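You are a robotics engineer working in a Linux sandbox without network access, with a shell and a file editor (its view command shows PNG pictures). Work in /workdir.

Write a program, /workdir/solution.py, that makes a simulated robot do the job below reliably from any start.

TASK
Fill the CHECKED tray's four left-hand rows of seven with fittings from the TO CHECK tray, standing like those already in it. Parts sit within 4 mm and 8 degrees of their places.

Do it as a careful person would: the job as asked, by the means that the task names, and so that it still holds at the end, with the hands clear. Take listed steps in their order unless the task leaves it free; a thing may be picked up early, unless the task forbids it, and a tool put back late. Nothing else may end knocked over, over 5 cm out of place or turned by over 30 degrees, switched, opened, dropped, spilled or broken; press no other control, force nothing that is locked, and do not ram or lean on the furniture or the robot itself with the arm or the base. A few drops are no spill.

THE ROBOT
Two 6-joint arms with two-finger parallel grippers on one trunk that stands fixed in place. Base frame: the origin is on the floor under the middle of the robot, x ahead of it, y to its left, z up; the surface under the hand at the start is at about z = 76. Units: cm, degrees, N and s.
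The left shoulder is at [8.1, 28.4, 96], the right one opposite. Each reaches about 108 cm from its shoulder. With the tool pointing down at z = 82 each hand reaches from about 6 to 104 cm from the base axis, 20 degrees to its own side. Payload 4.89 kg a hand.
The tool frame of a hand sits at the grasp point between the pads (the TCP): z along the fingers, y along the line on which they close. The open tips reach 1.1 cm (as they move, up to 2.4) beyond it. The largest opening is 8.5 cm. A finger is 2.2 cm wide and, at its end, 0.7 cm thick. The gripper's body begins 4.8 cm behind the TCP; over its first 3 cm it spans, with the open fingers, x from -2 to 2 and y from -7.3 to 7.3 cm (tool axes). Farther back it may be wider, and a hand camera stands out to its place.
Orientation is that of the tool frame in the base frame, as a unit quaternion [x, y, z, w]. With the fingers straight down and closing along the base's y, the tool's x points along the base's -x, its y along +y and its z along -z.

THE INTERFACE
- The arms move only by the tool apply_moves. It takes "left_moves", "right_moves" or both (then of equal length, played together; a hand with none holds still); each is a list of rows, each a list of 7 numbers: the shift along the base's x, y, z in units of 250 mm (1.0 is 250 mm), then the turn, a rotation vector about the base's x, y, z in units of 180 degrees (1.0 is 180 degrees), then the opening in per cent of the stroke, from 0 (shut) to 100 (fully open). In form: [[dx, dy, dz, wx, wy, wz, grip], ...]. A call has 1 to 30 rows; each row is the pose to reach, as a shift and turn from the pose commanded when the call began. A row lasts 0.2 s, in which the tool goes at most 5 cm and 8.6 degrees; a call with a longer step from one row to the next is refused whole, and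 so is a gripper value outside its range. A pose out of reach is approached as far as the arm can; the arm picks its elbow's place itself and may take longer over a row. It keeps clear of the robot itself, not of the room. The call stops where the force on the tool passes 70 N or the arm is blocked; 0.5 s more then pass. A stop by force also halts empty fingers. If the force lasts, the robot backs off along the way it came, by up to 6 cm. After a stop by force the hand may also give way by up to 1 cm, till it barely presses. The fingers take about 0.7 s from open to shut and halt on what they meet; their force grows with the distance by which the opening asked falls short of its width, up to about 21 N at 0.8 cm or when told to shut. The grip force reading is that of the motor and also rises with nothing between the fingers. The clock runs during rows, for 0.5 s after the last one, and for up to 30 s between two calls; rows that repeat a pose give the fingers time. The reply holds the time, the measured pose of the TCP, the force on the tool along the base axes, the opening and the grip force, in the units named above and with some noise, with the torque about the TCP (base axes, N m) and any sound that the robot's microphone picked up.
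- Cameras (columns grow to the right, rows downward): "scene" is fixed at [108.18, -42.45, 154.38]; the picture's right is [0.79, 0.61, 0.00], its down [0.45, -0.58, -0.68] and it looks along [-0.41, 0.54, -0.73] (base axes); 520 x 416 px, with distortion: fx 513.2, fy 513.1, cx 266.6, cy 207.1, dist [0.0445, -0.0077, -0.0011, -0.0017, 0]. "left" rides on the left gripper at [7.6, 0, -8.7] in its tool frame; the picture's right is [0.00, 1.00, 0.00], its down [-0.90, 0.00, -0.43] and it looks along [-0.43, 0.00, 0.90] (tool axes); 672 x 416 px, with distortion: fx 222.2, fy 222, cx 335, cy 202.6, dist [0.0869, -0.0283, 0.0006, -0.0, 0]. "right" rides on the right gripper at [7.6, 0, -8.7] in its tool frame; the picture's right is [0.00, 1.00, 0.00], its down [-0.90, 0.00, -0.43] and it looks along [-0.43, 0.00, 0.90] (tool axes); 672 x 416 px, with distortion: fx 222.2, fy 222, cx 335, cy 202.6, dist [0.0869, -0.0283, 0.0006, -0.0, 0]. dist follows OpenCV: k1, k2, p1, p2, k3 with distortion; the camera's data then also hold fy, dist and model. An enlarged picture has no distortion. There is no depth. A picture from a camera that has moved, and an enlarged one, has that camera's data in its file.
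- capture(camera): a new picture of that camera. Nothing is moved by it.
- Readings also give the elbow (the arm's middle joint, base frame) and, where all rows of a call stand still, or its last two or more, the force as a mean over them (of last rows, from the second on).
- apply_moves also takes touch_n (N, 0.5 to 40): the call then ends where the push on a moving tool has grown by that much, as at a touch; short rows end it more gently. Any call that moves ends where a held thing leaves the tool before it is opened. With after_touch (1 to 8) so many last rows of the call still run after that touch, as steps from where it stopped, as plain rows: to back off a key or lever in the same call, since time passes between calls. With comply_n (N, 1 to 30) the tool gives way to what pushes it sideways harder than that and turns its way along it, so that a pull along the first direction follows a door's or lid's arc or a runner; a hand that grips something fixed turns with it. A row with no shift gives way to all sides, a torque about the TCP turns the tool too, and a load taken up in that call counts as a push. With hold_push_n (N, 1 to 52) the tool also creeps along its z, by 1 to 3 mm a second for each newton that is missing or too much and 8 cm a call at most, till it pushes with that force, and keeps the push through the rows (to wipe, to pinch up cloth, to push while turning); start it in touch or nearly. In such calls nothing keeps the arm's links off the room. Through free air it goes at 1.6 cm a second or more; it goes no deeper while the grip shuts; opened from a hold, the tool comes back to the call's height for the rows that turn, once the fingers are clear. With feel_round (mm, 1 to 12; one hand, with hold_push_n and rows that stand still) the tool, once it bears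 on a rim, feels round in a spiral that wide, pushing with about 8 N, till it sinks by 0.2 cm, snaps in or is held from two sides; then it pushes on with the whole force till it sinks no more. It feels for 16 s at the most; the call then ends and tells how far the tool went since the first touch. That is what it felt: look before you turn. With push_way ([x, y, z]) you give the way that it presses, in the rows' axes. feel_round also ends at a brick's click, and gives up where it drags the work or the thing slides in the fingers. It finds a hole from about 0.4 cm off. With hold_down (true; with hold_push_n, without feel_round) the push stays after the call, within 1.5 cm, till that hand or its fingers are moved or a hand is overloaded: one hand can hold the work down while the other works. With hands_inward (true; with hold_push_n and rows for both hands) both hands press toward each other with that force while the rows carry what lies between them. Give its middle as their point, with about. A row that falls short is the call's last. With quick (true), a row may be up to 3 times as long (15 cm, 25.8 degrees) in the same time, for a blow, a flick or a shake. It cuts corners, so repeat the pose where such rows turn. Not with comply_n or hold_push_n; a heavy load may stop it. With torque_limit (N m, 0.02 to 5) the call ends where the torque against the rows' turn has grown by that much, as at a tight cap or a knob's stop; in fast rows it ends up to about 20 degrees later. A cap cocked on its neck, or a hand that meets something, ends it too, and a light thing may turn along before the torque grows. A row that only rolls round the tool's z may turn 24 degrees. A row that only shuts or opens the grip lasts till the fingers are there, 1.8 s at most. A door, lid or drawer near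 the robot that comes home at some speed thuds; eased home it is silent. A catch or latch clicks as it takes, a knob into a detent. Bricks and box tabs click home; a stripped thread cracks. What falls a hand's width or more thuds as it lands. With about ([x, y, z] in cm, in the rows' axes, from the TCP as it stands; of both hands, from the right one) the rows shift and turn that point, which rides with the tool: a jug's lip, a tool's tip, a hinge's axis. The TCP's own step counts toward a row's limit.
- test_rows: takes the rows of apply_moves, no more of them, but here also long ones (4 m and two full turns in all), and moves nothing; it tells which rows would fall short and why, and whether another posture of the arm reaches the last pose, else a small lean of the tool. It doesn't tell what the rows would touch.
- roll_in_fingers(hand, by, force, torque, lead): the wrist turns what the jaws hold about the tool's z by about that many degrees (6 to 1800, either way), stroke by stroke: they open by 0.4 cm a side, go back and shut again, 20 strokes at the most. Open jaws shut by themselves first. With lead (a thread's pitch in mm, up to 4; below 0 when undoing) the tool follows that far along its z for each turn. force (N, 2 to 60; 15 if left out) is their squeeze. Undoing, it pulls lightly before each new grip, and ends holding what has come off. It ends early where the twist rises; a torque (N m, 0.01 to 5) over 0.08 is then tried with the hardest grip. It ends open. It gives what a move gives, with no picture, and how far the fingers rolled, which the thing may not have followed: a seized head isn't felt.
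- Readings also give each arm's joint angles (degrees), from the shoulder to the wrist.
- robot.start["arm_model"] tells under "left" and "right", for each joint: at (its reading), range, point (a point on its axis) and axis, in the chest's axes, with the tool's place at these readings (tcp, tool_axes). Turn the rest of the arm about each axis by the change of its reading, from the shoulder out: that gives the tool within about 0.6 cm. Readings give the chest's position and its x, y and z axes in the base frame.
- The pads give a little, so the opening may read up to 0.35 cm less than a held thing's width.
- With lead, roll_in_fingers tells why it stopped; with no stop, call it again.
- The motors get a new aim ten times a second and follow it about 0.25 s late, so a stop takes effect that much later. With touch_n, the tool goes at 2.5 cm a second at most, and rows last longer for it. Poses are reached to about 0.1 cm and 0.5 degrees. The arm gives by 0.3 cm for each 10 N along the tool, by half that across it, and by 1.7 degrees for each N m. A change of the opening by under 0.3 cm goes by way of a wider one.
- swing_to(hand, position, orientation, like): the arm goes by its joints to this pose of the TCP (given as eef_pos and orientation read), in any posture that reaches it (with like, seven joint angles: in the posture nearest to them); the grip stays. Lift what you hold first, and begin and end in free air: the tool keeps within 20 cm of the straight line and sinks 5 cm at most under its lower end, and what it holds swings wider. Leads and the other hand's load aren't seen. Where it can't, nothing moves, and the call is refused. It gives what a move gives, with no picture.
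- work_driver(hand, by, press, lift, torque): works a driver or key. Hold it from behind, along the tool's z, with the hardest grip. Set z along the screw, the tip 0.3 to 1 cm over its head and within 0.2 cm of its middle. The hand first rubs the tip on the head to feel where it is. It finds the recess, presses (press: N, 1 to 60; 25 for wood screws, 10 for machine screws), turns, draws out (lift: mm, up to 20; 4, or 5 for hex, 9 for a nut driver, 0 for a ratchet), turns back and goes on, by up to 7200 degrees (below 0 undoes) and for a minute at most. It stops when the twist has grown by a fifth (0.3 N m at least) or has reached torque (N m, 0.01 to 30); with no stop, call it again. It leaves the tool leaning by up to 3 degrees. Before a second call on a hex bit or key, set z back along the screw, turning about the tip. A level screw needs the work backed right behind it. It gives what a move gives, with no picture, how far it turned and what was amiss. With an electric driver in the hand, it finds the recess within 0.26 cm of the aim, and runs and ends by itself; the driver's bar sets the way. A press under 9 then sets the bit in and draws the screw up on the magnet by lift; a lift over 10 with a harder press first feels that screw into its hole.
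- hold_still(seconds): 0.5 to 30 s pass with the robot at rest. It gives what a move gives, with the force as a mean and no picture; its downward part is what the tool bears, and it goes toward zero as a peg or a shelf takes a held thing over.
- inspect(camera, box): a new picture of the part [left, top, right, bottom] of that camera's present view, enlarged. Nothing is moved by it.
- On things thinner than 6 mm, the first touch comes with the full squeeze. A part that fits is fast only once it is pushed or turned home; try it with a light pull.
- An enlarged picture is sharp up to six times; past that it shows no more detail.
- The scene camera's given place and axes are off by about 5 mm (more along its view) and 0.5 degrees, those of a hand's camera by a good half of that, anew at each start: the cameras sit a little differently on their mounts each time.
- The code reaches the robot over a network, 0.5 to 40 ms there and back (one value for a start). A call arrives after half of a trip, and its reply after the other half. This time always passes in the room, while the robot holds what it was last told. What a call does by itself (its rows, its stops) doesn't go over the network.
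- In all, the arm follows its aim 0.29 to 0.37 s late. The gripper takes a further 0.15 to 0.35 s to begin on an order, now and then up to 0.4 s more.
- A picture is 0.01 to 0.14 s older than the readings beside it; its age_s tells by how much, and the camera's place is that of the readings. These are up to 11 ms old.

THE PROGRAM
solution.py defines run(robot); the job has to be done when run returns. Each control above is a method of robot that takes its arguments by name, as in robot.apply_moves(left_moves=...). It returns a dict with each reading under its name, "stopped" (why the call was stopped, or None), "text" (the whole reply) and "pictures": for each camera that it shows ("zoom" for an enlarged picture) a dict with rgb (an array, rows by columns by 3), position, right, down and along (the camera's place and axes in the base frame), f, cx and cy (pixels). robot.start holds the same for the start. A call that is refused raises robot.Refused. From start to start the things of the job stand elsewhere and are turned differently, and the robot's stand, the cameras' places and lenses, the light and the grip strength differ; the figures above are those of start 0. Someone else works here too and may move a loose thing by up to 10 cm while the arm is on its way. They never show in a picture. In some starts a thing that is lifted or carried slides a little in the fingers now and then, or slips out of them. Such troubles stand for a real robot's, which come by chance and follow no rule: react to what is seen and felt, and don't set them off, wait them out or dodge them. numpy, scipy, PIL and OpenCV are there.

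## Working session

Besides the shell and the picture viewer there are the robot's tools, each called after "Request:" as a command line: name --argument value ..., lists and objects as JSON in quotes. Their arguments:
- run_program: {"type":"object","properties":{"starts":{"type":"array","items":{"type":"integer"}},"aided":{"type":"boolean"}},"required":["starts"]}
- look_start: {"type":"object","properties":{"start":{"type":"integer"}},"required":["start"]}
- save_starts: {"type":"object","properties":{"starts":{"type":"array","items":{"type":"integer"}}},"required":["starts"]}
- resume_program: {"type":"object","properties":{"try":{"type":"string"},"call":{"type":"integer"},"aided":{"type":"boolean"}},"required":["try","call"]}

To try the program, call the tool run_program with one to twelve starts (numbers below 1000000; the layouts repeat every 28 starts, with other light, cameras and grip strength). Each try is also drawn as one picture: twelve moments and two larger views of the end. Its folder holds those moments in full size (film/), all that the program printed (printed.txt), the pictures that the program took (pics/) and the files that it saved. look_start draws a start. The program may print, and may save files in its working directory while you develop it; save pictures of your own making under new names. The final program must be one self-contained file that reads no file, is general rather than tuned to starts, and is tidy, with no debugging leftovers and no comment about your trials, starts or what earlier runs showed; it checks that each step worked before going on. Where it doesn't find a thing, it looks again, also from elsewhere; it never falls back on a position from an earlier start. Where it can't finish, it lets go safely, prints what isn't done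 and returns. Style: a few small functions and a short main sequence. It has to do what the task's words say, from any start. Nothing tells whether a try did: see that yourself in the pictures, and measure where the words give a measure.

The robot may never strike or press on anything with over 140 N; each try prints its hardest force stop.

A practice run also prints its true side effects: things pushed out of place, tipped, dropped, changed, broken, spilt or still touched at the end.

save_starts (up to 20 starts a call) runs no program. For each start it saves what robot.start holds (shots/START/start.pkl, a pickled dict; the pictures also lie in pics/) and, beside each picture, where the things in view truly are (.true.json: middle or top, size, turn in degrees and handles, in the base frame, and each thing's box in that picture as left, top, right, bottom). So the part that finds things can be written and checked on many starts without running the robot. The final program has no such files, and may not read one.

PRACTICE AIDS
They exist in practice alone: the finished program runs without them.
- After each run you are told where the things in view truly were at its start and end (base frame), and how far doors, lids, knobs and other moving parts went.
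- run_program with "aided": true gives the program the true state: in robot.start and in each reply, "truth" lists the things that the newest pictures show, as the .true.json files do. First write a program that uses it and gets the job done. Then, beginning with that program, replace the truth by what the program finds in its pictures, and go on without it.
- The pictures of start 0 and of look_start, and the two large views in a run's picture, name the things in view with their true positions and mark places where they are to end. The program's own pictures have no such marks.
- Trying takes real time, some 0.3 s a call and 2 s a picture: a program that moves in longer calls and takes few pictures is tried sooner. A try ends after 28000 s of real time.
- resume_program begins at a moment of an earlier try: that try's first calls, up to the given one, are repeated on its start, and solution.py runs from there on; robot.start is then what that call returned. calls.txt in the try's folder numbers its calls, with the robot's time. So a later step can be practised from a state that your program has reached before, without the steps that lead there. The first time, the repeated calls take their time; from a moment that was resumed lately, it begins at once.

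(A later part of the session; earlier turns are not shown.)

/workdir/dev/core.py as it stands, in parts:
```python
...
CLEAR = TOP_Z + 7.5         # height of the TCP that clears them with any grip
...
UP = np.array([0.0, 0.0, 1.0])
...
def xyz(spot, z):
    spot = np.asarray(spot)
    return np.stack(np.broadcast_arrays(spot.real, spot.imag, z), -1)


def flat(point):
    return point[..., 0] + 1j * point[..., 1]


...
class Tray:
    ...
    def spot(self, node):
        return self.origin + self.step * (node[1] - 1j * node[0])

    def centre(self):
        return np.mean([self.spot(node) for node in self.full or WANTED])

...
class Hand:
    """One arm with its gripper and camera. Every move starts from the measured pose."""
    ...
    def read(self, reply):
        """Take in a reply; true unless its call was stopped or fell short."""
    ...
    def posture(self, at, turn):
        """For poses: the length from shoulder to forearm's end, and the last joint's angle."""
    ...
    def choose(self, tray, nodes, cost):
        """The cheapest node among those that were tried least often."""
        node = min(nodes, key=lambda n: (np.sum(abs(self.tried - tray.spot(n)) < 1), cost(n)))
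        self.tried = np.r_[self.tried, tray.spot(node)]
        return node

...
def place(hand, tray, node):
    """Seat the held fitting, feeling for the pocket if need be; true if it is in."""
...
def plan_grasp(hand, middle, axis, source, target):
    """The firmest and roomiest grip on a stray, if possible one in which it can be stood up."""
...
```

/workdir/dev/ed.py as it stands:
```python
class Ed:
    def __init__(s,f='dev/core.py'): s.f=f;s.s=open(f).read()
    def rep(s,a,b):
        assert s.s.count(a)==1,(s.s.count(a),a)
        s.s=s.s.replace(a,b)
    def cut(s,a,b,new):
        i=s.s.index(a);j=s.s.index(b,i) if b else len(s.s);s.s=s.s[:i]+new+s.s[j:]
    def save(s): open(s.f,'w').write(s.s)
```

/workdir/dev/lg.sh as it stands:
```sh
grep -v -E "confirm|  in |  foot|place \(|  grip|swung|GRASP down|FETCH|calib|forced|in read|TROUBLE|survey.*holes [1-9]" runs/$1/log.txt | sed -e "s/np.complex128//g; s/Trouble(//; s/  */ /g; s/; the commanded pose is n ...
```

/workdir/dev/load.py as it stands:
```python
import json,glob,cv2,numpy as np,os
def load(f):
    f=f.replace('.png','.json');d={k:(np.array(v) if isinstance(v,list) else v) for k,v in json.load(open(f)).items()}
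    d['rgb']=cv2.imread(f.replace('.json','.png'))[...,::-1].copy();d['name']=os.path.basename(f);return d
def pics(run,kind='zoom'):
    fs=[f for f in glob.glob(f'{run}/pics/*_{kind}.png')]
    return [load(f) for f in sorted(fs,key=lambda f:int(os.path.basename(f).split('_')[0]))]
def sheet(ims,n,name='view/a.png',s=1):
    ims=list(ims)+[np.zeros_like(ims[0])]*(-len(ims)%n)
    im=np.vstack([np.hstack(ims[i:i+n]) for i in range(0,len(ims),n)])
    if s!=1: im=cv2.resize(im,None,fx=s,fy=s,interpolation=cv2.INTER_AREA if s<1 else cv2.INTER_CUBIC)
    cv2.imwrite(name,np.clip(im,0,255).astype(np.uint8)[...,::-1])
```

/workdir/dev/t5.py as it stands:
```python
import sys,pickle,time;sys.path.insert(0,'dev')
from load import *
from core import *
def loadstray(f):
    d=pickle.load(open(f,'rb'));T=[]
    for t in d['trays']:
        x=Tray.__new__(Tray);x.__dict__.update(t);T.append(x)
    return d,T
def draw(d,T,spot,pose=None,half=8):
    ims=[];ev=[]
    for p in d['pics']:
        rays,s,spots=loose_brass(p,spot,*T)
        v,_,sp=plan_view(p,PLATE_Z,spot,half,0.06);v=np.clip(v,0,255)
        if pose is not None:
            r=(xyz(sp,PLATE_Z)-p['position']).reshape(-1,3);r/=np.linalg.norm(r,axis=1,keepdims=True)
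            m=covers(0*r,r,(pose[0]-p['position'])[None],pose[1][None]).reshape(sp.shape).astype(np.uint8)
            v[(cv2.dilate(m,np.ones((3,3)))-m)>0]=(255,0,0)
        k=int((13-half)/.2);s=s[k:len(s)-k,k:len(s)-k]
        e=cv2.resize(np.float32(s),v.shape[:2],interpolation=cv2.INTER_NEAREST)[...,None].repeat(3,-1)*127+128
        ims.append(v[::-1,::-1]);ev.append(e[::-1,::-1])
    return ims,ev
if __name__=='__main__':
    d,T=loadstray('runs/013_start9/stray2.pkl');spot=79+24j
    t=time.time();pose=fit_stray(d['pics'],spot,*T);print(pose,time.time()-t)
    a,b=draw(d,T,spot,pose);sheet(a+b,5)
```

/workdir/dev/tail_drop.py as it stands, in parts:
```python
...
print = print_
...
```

Request:
run_program --starts '[5,7,1012,20]'

```text
start 5: the program ran to its end; ended at 1227 s after 661 calls; force stops 0; side effects: none; picture: runs/022_start5/film.png
truly, at the start (base frame, cm): brass fitting middle [83.0, -2.8, 80.7], turned 86.0 degrees; brass fitting middle [83.1, -6.5, 80.7], turned 35.0 degrees; brass fitting middle [83.1, -10.1, 80.7], turned 79.0 degrees; brass fitting middle [79.3, -10.2, 80.7], turned -77.0 degrees; brass fitting middle [61.0, -2.8, 80.7], turned -26.0 degrees; brass fitting middle [64.6, -2.7, 80.7], turned -150.0 degrees; brass fitting middle [68.3, -2.8, 80.7], turned 160.0 degrees; brass fitting middle [72.0, -2.7, 80.7], turned -28.0 degrees; brass fitting middle [75.7, -2.8, 80.7], turned -31.0 degrees; brass fitting middle [79.4, -2.8, 80.7], turned 144.0 degrees; brass fitting middle [60.9, -6.4, 80.7], turned -139.0 degrees; brass fitting middle [64.7, -6.4, 80.7], turned 159.0 degrees; brass fitting middle [68.3, -6.4, 80.7], turned -142.0 degrees; brass fitting middle [71.9, -6.4, 80.7], turned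 -85.0 degrees; brass fitting middle [75.6, -6.5, 80.7], turned 143.0 degrees; brass fitting middle [79.3, -6.5, 80.7], turned 144.0 degrees
truly, at the end (base frame, cm): brass fitting middle [83.0, -2.8, 80.7], turned 86.0 degrees; brass fitting middle [83.1, -6.5, 80.7], turned 36.0 degrees; brass fitting middle [83.0, -10.0, 80.7], turned 80.0 degrees; brass fitting middle [79.2, -10.2, 80.7], turned -74.0 degrees; brass fitting middle [60.9, -2.7, 80.7], turned -24.0 degrees; brass fitting middle [64.6, -2.7, 80.7], turned -150.0 degrees; brass fitting middle [68.3, -2.8, 80.7], turned 160.0 degrees; brass fitting middle [72.0, -2.7, 80.7], turned -28.0 degrees; brass fitting middle [75.7, -2.8, 80.7], turned -31.0 degrees; brass fitting middle [79.4, -2.8, 80.7], turned 144.0 degrees; brass fitting middle [61.0, -6.4, 80.7], turned -135.0 degrees; brass fitting middle [64.7, -6.4, 80.7], turned 159.0 degrees; brass fitting middle [68.3, -6.4, 80.7], turned -142.0 degrees; brass fitting middle [71.9, -6.4, 80.7], turned -85.0 degrees; brass fitting middle [75.6, -6.5, 80.7], turned 143.0 degrees; brass fitting middle [79.3, -6.5, 80.7], turned 144.0 degrees

start 7: the program ran to its end; ended at 1472 s after 797 calls; force stops 0; side effects: none; picture: runs/022_start7/film.png
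truly, at the start (base frame, cm): brass fitting middle [93.0, -2.8, 80.7], turned 86.0 degrees; brass fitting middle [93.1, -6.5, 80.7], turned 35.0 degrees; brass fitting middle [93.1, -10.1, 80.7], turned 79.0 degrees; brass fitting middle [89.3, -10.2, 80.7], turned -77.0 degrees; brass fitting middle [71.0, -2.8, 80.7], turned -26.0 degrees; brass fitting middle [74.6, -2.7, 80.7], turned -150.0 degrees; brass fitting middle [78.3, -2.8, 80.7], turned 160.0 degrees; brass fitting middle [82.0, -2.7, 80.7], turned -28.0 degrees; brass fitting middle [85.7, -2.8, 80.7], turned -31.0 degrees; brass fitting middle [89.4, -2.8, 80.7], turned 144.0 degrees; brass fitting middle [70.9, -6.4, 80.7], turned -139.0 degrees; brass fitting middle [74.7, -6.4, 80.7], turned 159.0 degrees; brass fitting middle [78.3, -6.4, 80.7], turned -142.0 degrees; brass fitting middle [81.9, -6.5, 80.7], turned -85.0 degrees; brass fitting middle [85.6, -6.5, 80.7], turned 143.0 degrees; brass fitting middle [89.3, -6.5, 80.7], turned 144.0 degrees
truly, at the end (base frame, cm): brass fitting middle [93.0, -2.8, 80.7], turned 86.0 degrees; brass fitting middle [93.1, -6.5, 80.7], turned 35.0 degrees; brass fitting middle [93.1, -10.1, 80.7], turned 79.0 degrees; brass fitting middle [89.3, -10.2, 80.7], turned -77.0 degrees; brass fitting middle [71.0, -2.8, 80.7], turned -26.0 degrees; brass fitting middle [74.6, -2.7, 80.7], turned -150.0 degrees; brass fitting middle [78.3, -2.8, 80.7], turned 160.0 degrees; brass fitting middle [82.0, -2.7, 80.7], turned -28.0 degrees; brass fitting middle [85.7, -2.8, 80.7], turned -31.0 degrees; brass fitting middle [89.4, -2.8, 80.7], turned 144.0 degrees; brass fitting middle [70.9, -6.4, 80.7], turned -139.0 degrees; brass fitting middle [74.7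, -6.4, 80.7], turned 159.0 degrees; brass fitting middle [78.3, -6.4, 80.7], turned -142.0 degrees; brass fitting middle [81.9, -6.5, 80.7], turned -85.0 degrees; brass fitting middle [85.6, -6.5, 80.7], turned 143.0 degrees; brass fitting middle [89.3, -6.5, 80.7], turned 144.0 degrees

start 1012: the program ran to its end; ended at 1383 s after 698 calls; force stops 0; side effects: none; picture: runs/022_start1012/film.png
truly, at the start (base frame, cm): brass fitting middle [83.0, 12.2, 80.7], turned 86.0 degrees; brass fitting middle [83.1, 8.5, 80.7], turned 35.0 degrees; brass fitting middle [83.1, 4.9, 80.7], turned 79.0 degrees; brass fitting middle [79.3, 4.8, 80.7], turned -77.0 degrees; brass fitting middle [61.0, 12.2, 80.7], turned -26.0 degrees; brass fitting middle [64.6, 12.3, 80.7], turned -150.0 degrees; brass fitting middle [68.3, 12.2, 80.7], turned 160.0 degrees; brass fitting middle [72.0, 12.3, 80.7], turned -28.0 degrees; brass fitting middle [75.7, 12.2, 80.7], turned -31.0 degrees; brass fitting middle [79.4, 12.2, 80.7], turned 144.0 degrees; brass fitting middle [60.9, 8.6, 80.7], turned -139.0 degrees; brass fitting middle [64.7, 8.6, 80.7], turned 159.0 degrees; brass fitting middle [68.3, 8.6, 80.7], turned -142.0 degrees; brass fitting middle [72.0, 8.6, 80.7], turned -85.0 degrees; brass fitting middle [75.6, 8.5, 80.7], turned 143.0 degrees; brass fitting middle [79.3, 8.5, 80.7], turned 144.0 degrees
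truly, at the end (base frame, cm): brass fitting middle [83.0, 12.2, 80.7], turned 86.0 degrees; brass fitting middle [83.1, 8.5, 80.7], turned 35.0 degrees; brass fitting middle [83.1, 4.9, 80.7], turned 79.0 degrees; brass fitting middle [79.3, 4.8, 80.7], turned -77.0 degrees; brass fitting middle [61.0, 12.2, 80.7], turned -26.0 degrees; brass fitting middle [64.6, 12.3, 80.7], turned -150.0 degrees; brass fitting middle [68.4, 12.1, 80.7], turned 166.0 degrees; brass fitting middle [72.1, 12.2, 80.7], turned -27.0 degrees; brass fitting middle [75.7, 12.2, 80.7], turned -31.0 degrees; brass fitting middle [79.4, 12.2, 80.7], turned 144.0 degrees; brass fitting middle [60.8, 8.7, 80.7], turned -145.0 degrees; brass fitting middle [64.7, 8.6, 80.7], turned 159.0 degrees; brass fitting middle [68.3, 8.6, 80.7], turned -142.0 degrees; brass fitting middle [71.9, 8.7, 80.7], turned -110.0 degrees; brass fitting middle [75.6, 8.5, 80.7], turned 143.0 degrees; brass fitting middle [79.3, 8.5, 80.7], turned 144.0 degrees

start 20: the program ran to its end; ended at 1550 s after 761 calls; force stops 0; side effects: none; picture: runs/022_start20/film.png
truly, at the start (base frame, cm): brass fitting middle [83.0, 12.2, 80.7], turned 86.0 degrees; brass fitting middle [83.1, 8.5, 80.7], turned 35.0 degrees; brass fitting middle [83.1, 4.9, 80.7], turned 79.0 degrees; brass fitting middle [79.3, 4.8, 80.7], turned -77.0 degrees; brass fitting middle [61.0, 12.2, 80.7], turned -26.0 degrees; brass fitting middle [64.6, 12.3, 80.7], turned -150.0 degrees; brass fitting middle [68.3, 12.2, 80.7], turned 160.0 degrees; brass fitting middle [72.0, 12.3, 80.7], turned -28.0 degrees; brass fitting middle [75.7, 12.2, 80.7], turned -31.0 degrees; brass fitting middle [79.4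, 12.2, 80.7], turned 144.0 degrees; brass fitting middle [60.9, 8.6, 80.7], turned -139.0 degrees; brass fitting middle [64.7, 8.6, 80.7], turned 159.0 degrees; brass fitting middle [68.3, 8.6, 80.7], turned -142.0 degrees; brass fitting middle [72.0, 8.6, 80.7], turned -85.0 degrees; brass fitting middle [75.6, 8.5, 80.7], turned 143.0 degrees; brass fitting middle [79.3, 8.5, 80.7], turned 144.0 degrees
truly, at the end (base frame, cm): brass fitting middle [83.6, 12.1, 80.7], turned 86.0 degrees; brass fitting middle [83.6, 8.3, 80.7], turned 34.0 degrees; brass fitting middle [83.5, 4.7, 80.7], turned 79.0 degrees; brass fitting middle [79.8, 4.7, 80.7], turned -77.0 degrees; brass fitting middle [61.5, 12.3, 80.7], turned -27.0 degrees; brass fitting middle [65.1, 12.3, 80.7], turned -151.0 degrees; brass fitting middle [68.8, 12.2, 80.7], turned 160.0 degrees; brass fitting middle [72.5, 12.2, 80.7], turned -28.0 degrees; brass fitting middle [76.2, 12.2, 80.7], turned -32.0 degrees; brass fitting middle [79.9, 12.1, 80.7], turned 143.0 degrees; brass fitting middle [61.4, 8.6, 80.7], turned -140.0 degrees; brass fitting middle [65.2, 8.6, 80.7], turned 159.0 degrees; brass fitting middle [68.8, 8.6, 80.7], turned -144.0 degrees; brass fitting middle [72.6, 8.6, 80.7], turned -81.0 degrees; brass fitting middle [76.1, 8.4, 80.7], turned 143.0 degrees; brass fitting middle [79.8, 8.4, 80.7], turned 143.0 degrees
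```

```bash
cd /workdir; for s in 5 7 1012 20; do echo "== $s: $(grep -c RECOVERED runs/022_start$s/log.txt) rec, $(grep -c 'GAVE UP' runs/022_start$s/log.txt) gave up, $(grep -c 'GRASP lean' runs/022_start$s/log.txt) grasps"; grep PRINT runs/022_start$s/log.txt | cut -c14-90 | sort | uniq -c; done; grep -A7 "extra" runs/022_start5/log.txt | cut -c1-110 | tail -5; bash dev/lg.sh 022_start20 140 | grep -E "lean|STOP|miss|did not" | tail -14
```

```text
== 5: 6 rec, 0 gave up, 8 grasps
      1 The four left-hand rows of the CHECKED tray are full.
      8 Trouble: a fitting slipped out of the fingers
      1 extra fitting taken
== 7: 5 rec, 0 gave up, 10 grasps
      1 The four left-hand rows of the CHECKED tray are full.
      5 Trouble: a fitting slipped out of the fingers
      7 Trouble: the arm did not get where it was sent
      1 Trouble: the fingers missed a fitting
      1 extra fitting taken
== 1012: 5 rec, 0 gave up, 12 grasps
      1 The four left-hand rows of the CHECKED tray are full.
      5 Trouble: a fitting slipped out of the fingers
      1 Trouble: the fingers missed a fitting
      1 extra fitting taken
== 20: 5 rec, 0 gave up, 14 grasps
      1 The four left-hand rows of the CHECKED tray are full.
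      7 Trouble: a fitting slipped out of the fingers
      1 Trouble: the fingers missed a fitting
      1 extra fitting taken
1204.8 survey left [(np.complex128(61.16+9.96j), -2.8, 38, 30), (np.complex128(61.05-2.81j), -0.0, 28, 49)] ho
1204.8 place (3, 3)
1207.8   confirm 12
1207.8   foot (-0.02+0.01j) 0.0 1.61
1217.5   in (0.02+0j) 0.01 True
533 STOP stopped in row 5 (left hand): the held thing left the tool; the commanded pose is now the [56.07 17.25 85.94] 1.05
566 S11 [60.98 17.14 77.27] [ 0.97 -0.24 0. ] lean 2 ax [-0.24 0.97 -0.03] mid [-0.1 -0.4 0.9] op 5.94 room 0.08 short 0.41 shut 5.19 out (0
609 STOP stopped in row 7 (left hand): the held thing left the tool; the commanded pose is now the [61.53 17.79 90.44] 0.03
625 S12 [59.12 16.9 77.49] [ 0.99 -0.11 -0.09] lean 5 ax [-0.17 0.97 0.18] mid [-0.4 -0.4 1.1] op 7.09 room 0.26 short 0.04 shut 5.13 out (0
696 S13 [48.03 1.22 77.05] [-0.15 0.99 -0.01] lean 0 ax [ 1. -0. 0.01] mid [-0.3 0. 1.5] op 4.85 room 1.38 short 0.13 shut 2.93 out 0j
766 S14 [48.21 1.06 77.07] [ 0.04 1. -0.05] lean 0 ax [ 1. -0. 0.05] mid [ 0.5 -0. 1.5] op 4.85 room 1.38 short 0.1 shut 2.98 out 0j
834 S15 [48.19 1.78 76.95] [-0.01 1. -0.02] lean 11 ax [-0. 1. 0.] mid [-0.7 -0.4 1.5] op 7.04 room 1.88 short 0.15 shut 5.0 out 0j
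899 S16 [48.75 0.99 77.03] [-0. 1. -0.07] lean 0 ax [-1. 0. 0.07] mid [-0.5 0. 1.5] op 4.85 room 1.0 short 0.1 shut 2.95 out 0j
958 S17 [48.24 2. 77.12] [ 0.02 1. -0.03] lean 0 ax [1. 0. 0.03] mid [ 0.1 -0. 1.4] op 4.86 room 1.38 short 0.13 shut 3.01 out 0j
1025 S18 [48.17 1.56 77.02] [ 0.01 1. -0.02] lean 0 ax [ 1. -0. 0.02] mid [0.1 0. 1.5] op 4.86 room 1.38 short 0.13 shut 2.96 out 0j
1094 S19 [48.28 1.46 76.96] [-0. 1. -0.08] lean 4 ax [0. 1. 0.] mid [ 0.6 -0.4 1.6] op 7.07 room 1.71 short 0.07 shut 5.08 out 0j
1160 S20 [47.61 0.97 77.04] [-0. 1. -0.05] lean 55 ax [-0.6 0. -0.8] mid [ 0.8 -0. 3.9] op 3.55 room 1.13 short 0.07 shut 1.61 out 0j
1316 S23 [57.19 21.42 81.93] [0.05 0.03 1. ] lean 31 ax [ 0.48 0. -0.87] mid [-1.4 -0. 3.6] op 3.14 room 0.6 short 0.21 shut 1.6 out 0j
1397  the fingers missed a fitting
```

```bash
cd /workdir; grep -B3 "PRINT Trouble: the arm did not" runs/022_start7/log.txt | grep -v -E "TROUBLE|PRINT|^--" | cut -c1-190 | head -16; cat > dev/t13.py <<'E'
import os;os.environ['OMP_NUM_THREADS']=os.environ['OPENBLAS_NUM_THREADS']='1'
import sys;sys.path.insert(0,'dev')
from t5 import *
import core
from multiprocessing import Pool
def one(a):
    f,m,ax=a;d,T=loadstray(f'runs/{f}.pkl')
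    h=Hand.__new__(Hand);h.base=d['base'];h.sign=1 if d['side']=='left' else -1;h.shoulder=xyz(h.base,96);h.misses=[]
    m=xyz(T[1].spot((3,-3.6)),m);ax=np.array([0,h.sign*ax,0.]);s=f"{f[4:]} {np.round(m,1)} {ax[1]}:"
    for k in range(4):
        at,turn,op=plan_grasp(h,m,ax,*T);s+=f" | {np.degrees(np.arccos(-turn.apply(UP)[2])):.0f} {turn.inv().apply(ax)[2]:.2f} op{op:.1f} r{h.posture(xyz(flat(at-3*turn.apply(UP)),CLEAR),turn)[1]:.0f}"
    return s
if __name__=='__main__':
    with Pool(2) as p:
        for s in p.imap(one,[(f,z,ax) for f in('022_start20/stray14','022_start7/stray3','022_start5/stray3') for z,ax in((77.0,1),(77.25,1),(77.1,-1))]): print(s,flush=True)
E
python3 dev/t13.py
```

```text
1295.6 place (0, 4)
1298.2 SHORT ['right hand out of reach, approached as far as the arm can: row 7 (row 7: joint 3 at its end (1 is at the shoulder); short by 0.9 cm and 0.0 degrees)']
1319.0   confirm 0
1319.0   foot (-0.01-0.08j) 0.03 1.54
1342.6   confirm 13
1342.6   foot (0.01+0.04j) 0.05 1.54
1362.6 place (0, 3)
1365.4 SHORT ['right hand out of reach, approached as far as the arm can: row 8 (row 8: joint 3 at its end (1 is at the shoulder); short by 1.1 cm and 0.0 degrees)']
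1385.7   confirm 0
1385.7   foot (-0.02-0.01j) 0.05 1.54
1406.3 place (0, 5)
1408.8 SHORT ['right hand out of reach, approached as far as the arm can: row 7 (row 7: joint 3 at its end (1 is at the shoulder); short by 4.2 cm and 1.0 degrees)']
1429.0   confirm 0
1429.0   foot (-0.02-0j) 0.05 1.54
start20/stray14 [48.2  1.3 77. ] 1.0: | 32 0.00 op7.1 r35 | 48 -0.74 op4.8 r-77 | 56 -0.83 op4.8 r99 | 0 0.01 op3.5 r-61
start20/stray14 [48.2  1.3 77.2] 1.0: | 56 -0.83 op4.9 r100 | 0 -0.00 op4.9 r-59 | 48 -0.74 op4.8 r-77 | 57 -0.83 op4.8 r99
start20/stray14 [48.2  1.3 77.1] -1.0: | 48 -0.75 op4.8 r147 | 56 -0.83 op4.8 r-27 | 0 -0.00 op4.9 r121 | 48 -0.74 op4.8 r147
start7/stray3 [ 57.7 -13.8  77. ] -1.0: | 56 -0.83 op4.8 r73 | 55 -0.81 op4.9 r75 | 56 -0.83 op4.9 r72 | 52 -0.78 op4.8 r77
start7/stray3 [ 57.7 -13.8  77.2] -1.0: | 48 -0.74 op4.8 r-100 | 56 -0.83 op4.9 r74 | 0 0.00 op4.9 r106 | 0 0.00 op4.9 r106
start7/stray3 [ 57.7 -13.8  77.1] 1.0: | 56 -0.82 op4.8 r-39 | 56 -0.83 op3.6 r-36 | 56 -0.83 op4.8 r-39 | 0 0.00 op4.9 r-75
start5/stray3 [ 47.8 -13.9  77. ] 1.0: | 48 -0.75 op4.9 r-54 | 53 -0.80 op4.8 r127 | 51 -0.78 op4.8 r126 | 52 -0.78 op4.9 r126
start5/stray3 [ 47.8 -13.9  77.2] 1.0: | 56 -0.83 op4.9 r128 | 56 -0.83 op4.9 r128 | 56 -0.83 op4.9 r128 | 55 -0.82 op4.8 r127
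start5/stray3 [ 47.8 -13.9  77.1] -1.0: | 0 -0.00 op4.9 r-48 | 48 -0.74 op4.7 r-27 | 48 -0.74 op4.9 r153 | 48 -0.74 op4.8 r153
```

```bash
cd /workdir; python3 - <<'E'
import sys;sys.path.insert(0,'dev')
from ed import Ed
e=Ed()
e.rep('''GRIPS = [((-8, 8), (-0.2, 0.2)), ((-8, 8), (2.0, 2.6)), ((-8, 8), (-1.9, -1.5)),    # skew, place:
         ((75, 105), (0.3, 0.5)), ((-90, 90), (-1, 2))]     # hexagon, either end, lengthwise, any
''','''SQUARE, ANY = (-8, 8), (-200, 200)
GRIPS = [                                       # on a stray: ranges of skew, place and pitch
    (SQUARE, (-0.2, 0.2), (135, 150)),          # the hexagon, slanting from the top
    (SQUARE, (-0.2, 0.2), (-150, -135)),        # the same with the camera on the other side
    (SQUARE, (-0.2, 0.2), ANY),                 # the hexagon
    (SQUARE, (2.0, 2.6), ANY),                  # the top
    (SQUARE, (-1.9, -1.5), ANY),                # the lower end
    ((75, 105), (0.3, 0.5), ANY),               # end to end
    ((-90, 90), (-1, 2), ANY)]
''')
e.rep("skew, along, spin, pitch, aside, deep, spare = guesses","skew, along, pitch, spin, aside, deep, spare = guesses")
e.rep("    free = [(-200, 200), (-200, 200), (-0.9, 0.9),","    free = [ANY, (-0.9, 0.9),")
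e.rep('''        node = hand.choose(source, source.empty, lambda n: abs(source.spot(n) - target.centre()))
        place(hand, source, node)
''','''        place(hand, source, min(source.empty, key=lambda n: abs(source.spot(n) - target.centre())))
''')
e.save()
E
awk 'length>100{print FILENAME": "FNR": "$0}' dev/core.py; python3 dev/t13.py; sed -n 14,42p dev/core.py
```

```text
start20/stray14 [48.2  1.3 77. ] 1.0: | 54 -0.81 op4.8 r100 | 56 -0.82 op4.8 r100 | 55 -0.82 op4.8 r100 | 51 -0.78 op4.9 r101
start20/stray14 [48.2  1.3 77.2] 1.0: | 57 -0.83 op4.8 r99 | 55 -0.82 op4.9 r100 | 56 -0.83 op4.9 r99 | 57 -0.83 op4.9 r99
start20/stray14 [48.2  1.3 77.1] -1.0: | 57 -0.83 op4.8 r-27 | 57 -0.83 op4.9 r-27 | 56 -0.83 op4.8 r-28 | 56 -0.83 op4.8 r-27
start7/stray3 [ 57.7 -13.8  77. ] -1.0: | 53 -0.80 op4.8 r76 | 56 -0.83 op4.8 r73 | 56 -0.83 op4.8 r73 | 56 -0.83 op4.8 r72
start7/stray3 [ 57.7 -13.8  77.2] -1.0: | 57 -0.83 op4.9 r73 | 56 -0.83 op4.9 r73 | 57 -0.83 op4.9 r73 | 56 -0.83 op4.9 r73
start7/stray3 [ 57.7 -13.8  77.1] 1.0: | 56 -0.83 op4.9 r-39 | 56 -0.83 op4.8 r-39 | 55 -0.82 op4.8 r-40 | 57 -0.83 op4.8 r-38
start5/stray3 [ 47.8 -13.9  77. ] 1.0: | 56 -0.83 op4.8 r127 | 55 -0.82 op4.8 r127 | 55 -0.82 op4.8 r127 | 54 -0.81 op4.8 r127
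start5/stray3 [ 47.8 -13.9  77.2] 1.0: | 54 -0.81 op4.9 r127 | 56 -0.82 op4.8 r127 | 56 -0.83 op4.8 r128 | 55 -0.82 op4.9 r127
start5/stray3 [ 47.8 -13.9  77.1] -1.0: | 48 -0.74 op4.8 r153 | 48 -0.74 op4.9 r153 | 48 -0.74 op4.9 r153 | 48 -0.74 op4.8 r153
from scipy.special import softmax

PITCH, PER_ROW, ROWS = 3.68, 7, 12
WANTED = set(itertools.product(range(4), range(PER_ROW)))
BENCH_Z, PLATE_Z, RAIL_Z, TOP_Z = 76.0, 79.4, 82.7, 83.2    # the last: of a fitting in a tray
RAIL, POST = 4.4 + 3.15j, 2.9 + 1.75j           # a tray's rail and post, from its corner pocket
LENGTH, SPIGOT, NIPPLE = 5.0, 1.2, 1.6          # a fitting; its lower end; its top's width
SHAPE = [(-2.1, -0.9, 0.84), (-0.9, 0.9, 1.42), (0.9, 2.9, 0.78)]   # from, to, radius
SQUARE, ANY = (-8, 8), (-200, 200)
GRIPS = [                                       # on a stray: ranges of skew, place and pitch
    (SQUARE, (-0.2, 0.2), (135, 150)),          # the hexagon, slanting from the top
    (SQUARE, (-0.2, 0.2), (-150, -135)),        # the same with the camera on the other side
    (SQUARE, (-0.2, 0.2), ANY),                 # the hexagon
    (SQUARE, (2.0, 2.6), ANY),                  # the top
    (SQUARE, (-1.9, -1.5), ANY),                # the lower end
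    ((75, 105), (0.3, 0.5), ANY),               # end to end
    ((-90, 90), (-1, 2), ANY)]
HEX_Z = TOP_Z - 2.9         # middle of the hexagon, from which SHAPE counts
LEAN = 35.0                 # the tool leans outward, for reach and a view straight down
HOLD = (0.22, 0.0, 1.56)    # a held fitting's top, in the tool frame
CARRY = 6.3                 # lift that clears the other fittings and the rails
CLEAR = TOP_Z + 7.5         # height of the TCP that clears them with any grip
HIGH = TOP_Z + 16           # free air
WRIST, ASIDE, LINK = 24.2, 13.3, 10.0   # the wrist: behind the TCP; off the arm's plane; its link
EASY_REACH = 96.0           # from the arm's base axis
NARROW, WIDE = 30, 100      # openings, per cent
SEARCH = [x + 1j * y for x in (72, 88) for y in (20, 0, -20)]       # where to look for the trays
CLOSE_UP = [168, 80, 504, 288]
RES = 0.1                   # cm per pixel of a plan view
```

```bash
cd /workdir; cp dev/core.py solution.py; cp dev/core.py dev/v023.py; python3 dev/smoke.py 1 2>&1 | tail -2; python3 - <<'E'
import ast,re
s=open('solution.py').read();t=ast.parse(s)
names=[n.name for n in ast.walk(t) if isinstance(n,ast.FunctionDef)]+re.findall(r'\b[A-Z][A-Z_]{2,}\b',s)
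print('unused:',[n for n in set(names) if len(re.findall(r'\b'+n+r'\b',s))<2])
print('longest:',sorted([(n.end_lineno-n.lineno+1,n.name) for n in ast.walk(t) if isinstance(n,ast.FunctionDef)])[-4:],len(s.splitlines()))
print(re.findall(r'open\(|pickle|truth|log\(',s))
E
sed -n '/^def let_go/,$p' solution.py
```

```text
Trouble: the two trays were not found
Not done: the trays were not found.
unused: ['ZYZ', 'INTER_CUBIC', 'ZXY']
longest: [(26, 'find_stray'), (26, 'fit_stray'), (29, 'calibrate'), (32, 'plan_grasp')] 967
[]
def let_go(hand, target):
    """Empty the hand: onto the free bench, or failing that where it is."""
    if hand.holding and not attempt(set_down, hand, target) and hand.holding:
        attempt(put_down, hand)


def fetch(hand, source, target):
    """One step toward holding the lost fitting like one from a tray."""
    if hand.holding:
        return set_down(hand, target)
    stray = find_stray(hand, source, target)
    if stray is None:
        hand.lost = None
        return
    middle, axis = stray
    spot, level = flat(middle), BENCH_Z + LENGTH - TOP_Z
    if abs(axis[2]) > 0.95 and middle[2] < BENCH_Z + 2.5 and distances(spot, source, target)[2] > 6:
        pick(hand, nearest(find_bores(hand.close_up(spot), hand.top + level), spot, 1.0), level)
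        hand.lost = None
        lift(hand)
    else:
        grab(hand, middle, axis, source, target)


def recover(hand, source, target):
    """Get the lost fitting back into the fingers or a pocket; true if that worked."""
    failures = 0
    for _ in range(24):
        if not attempt(fetch, hand, source, target):
            failures += 1
            attempt(hand.retreat)
        if hand.lost is None:
            return True
        if failures >= 7:
            break
    let_go(hand, target)
    return False


# ---------------------------------------------------------------- the job

def first_hints(robot):
    """Where to look: at the fittings that the hands see already, then along the bench."""
    pics = [mounted(robot.start["pictures"][side]) for side in ("left", "right")]
    bores = np.concatenate([find_bores(pic, TOP_Z) for pic in pics])
    seen = [np.median(bores.real) + 1j * np.median(bores.imag)] if len(bores) else []
    return seen + SEARCH


class Job:
    """The hand at work, the parked one, and what is known of the trays."""

    def __init__(self, robot):
        self.hand, self.other = Hand(robot, "left"), Hand(robot, "right")
        self.hints, self.trays = first_hints(robot), None
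        self.done, self.given_up = False, []

    def advance(self):
        """Look at both trays anew, then fill the holes or hand over to the better placed arm."""
        hand = self.hand
        if not hand.calibrated and not any(attempt(calibrate, hand, hint) for hint in self.hints):
            raise Trouble("the camera could not be checked against the fittings")
        if hand.lost is not None:
            if not recover(hand, *self.trays):
                self.given_up.append(hand.lost[1])
                hand.lost = None
            elif hand.holding:
                fill(hand, *self.trays)
        self.trays = source, target = survey(hand, self.hints)
        self.hints = [target.centre(), source.centre(), *SEARCH]
        if WANTED <= target.full:
            put_back(hand, source, target)
            self.done = True
            return
        limit = max(EASY_REACH, reach_needed(self.other, source, target) + 1)
        if reach_needed(hand, source, target) > limit and not hand.holding:
            hand.park()
            self.hand, self.other = self.other, hand
        else:
            fill(hand, source, target)

    def finish(self):
        """Let go, clear away, and say how the job stands."""
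        if self.hand.holding:
            let_go(self.hand, self.trays[1])
        if self.hand.lost is not None:
            self.given_up.append(self.hand.lost[1])
        attempt(self.hand.park)
        for spot in self.given_up:
            print(f"Not done: a fitting lies loose near x = {spot.real:.0f}, y = {spot.imag:.0f}.")
        if self.done:
            print("The four left-hand rows of the CHECKED tray are full.")
        elif self.trays:
            print("Not done: not seen filled (row, place):", sorted(WANTED - self.trays[1].full))
        else:
            print("Not done: the trays were not found.")


def run(robot):
    job = Job(robot)
    attempt(job.other.park)
    for _ in range(20):
        if not attempt(job.advance):
            attempt(job.hand.retreat)
        if job.done:
            break
    job.finish()
```

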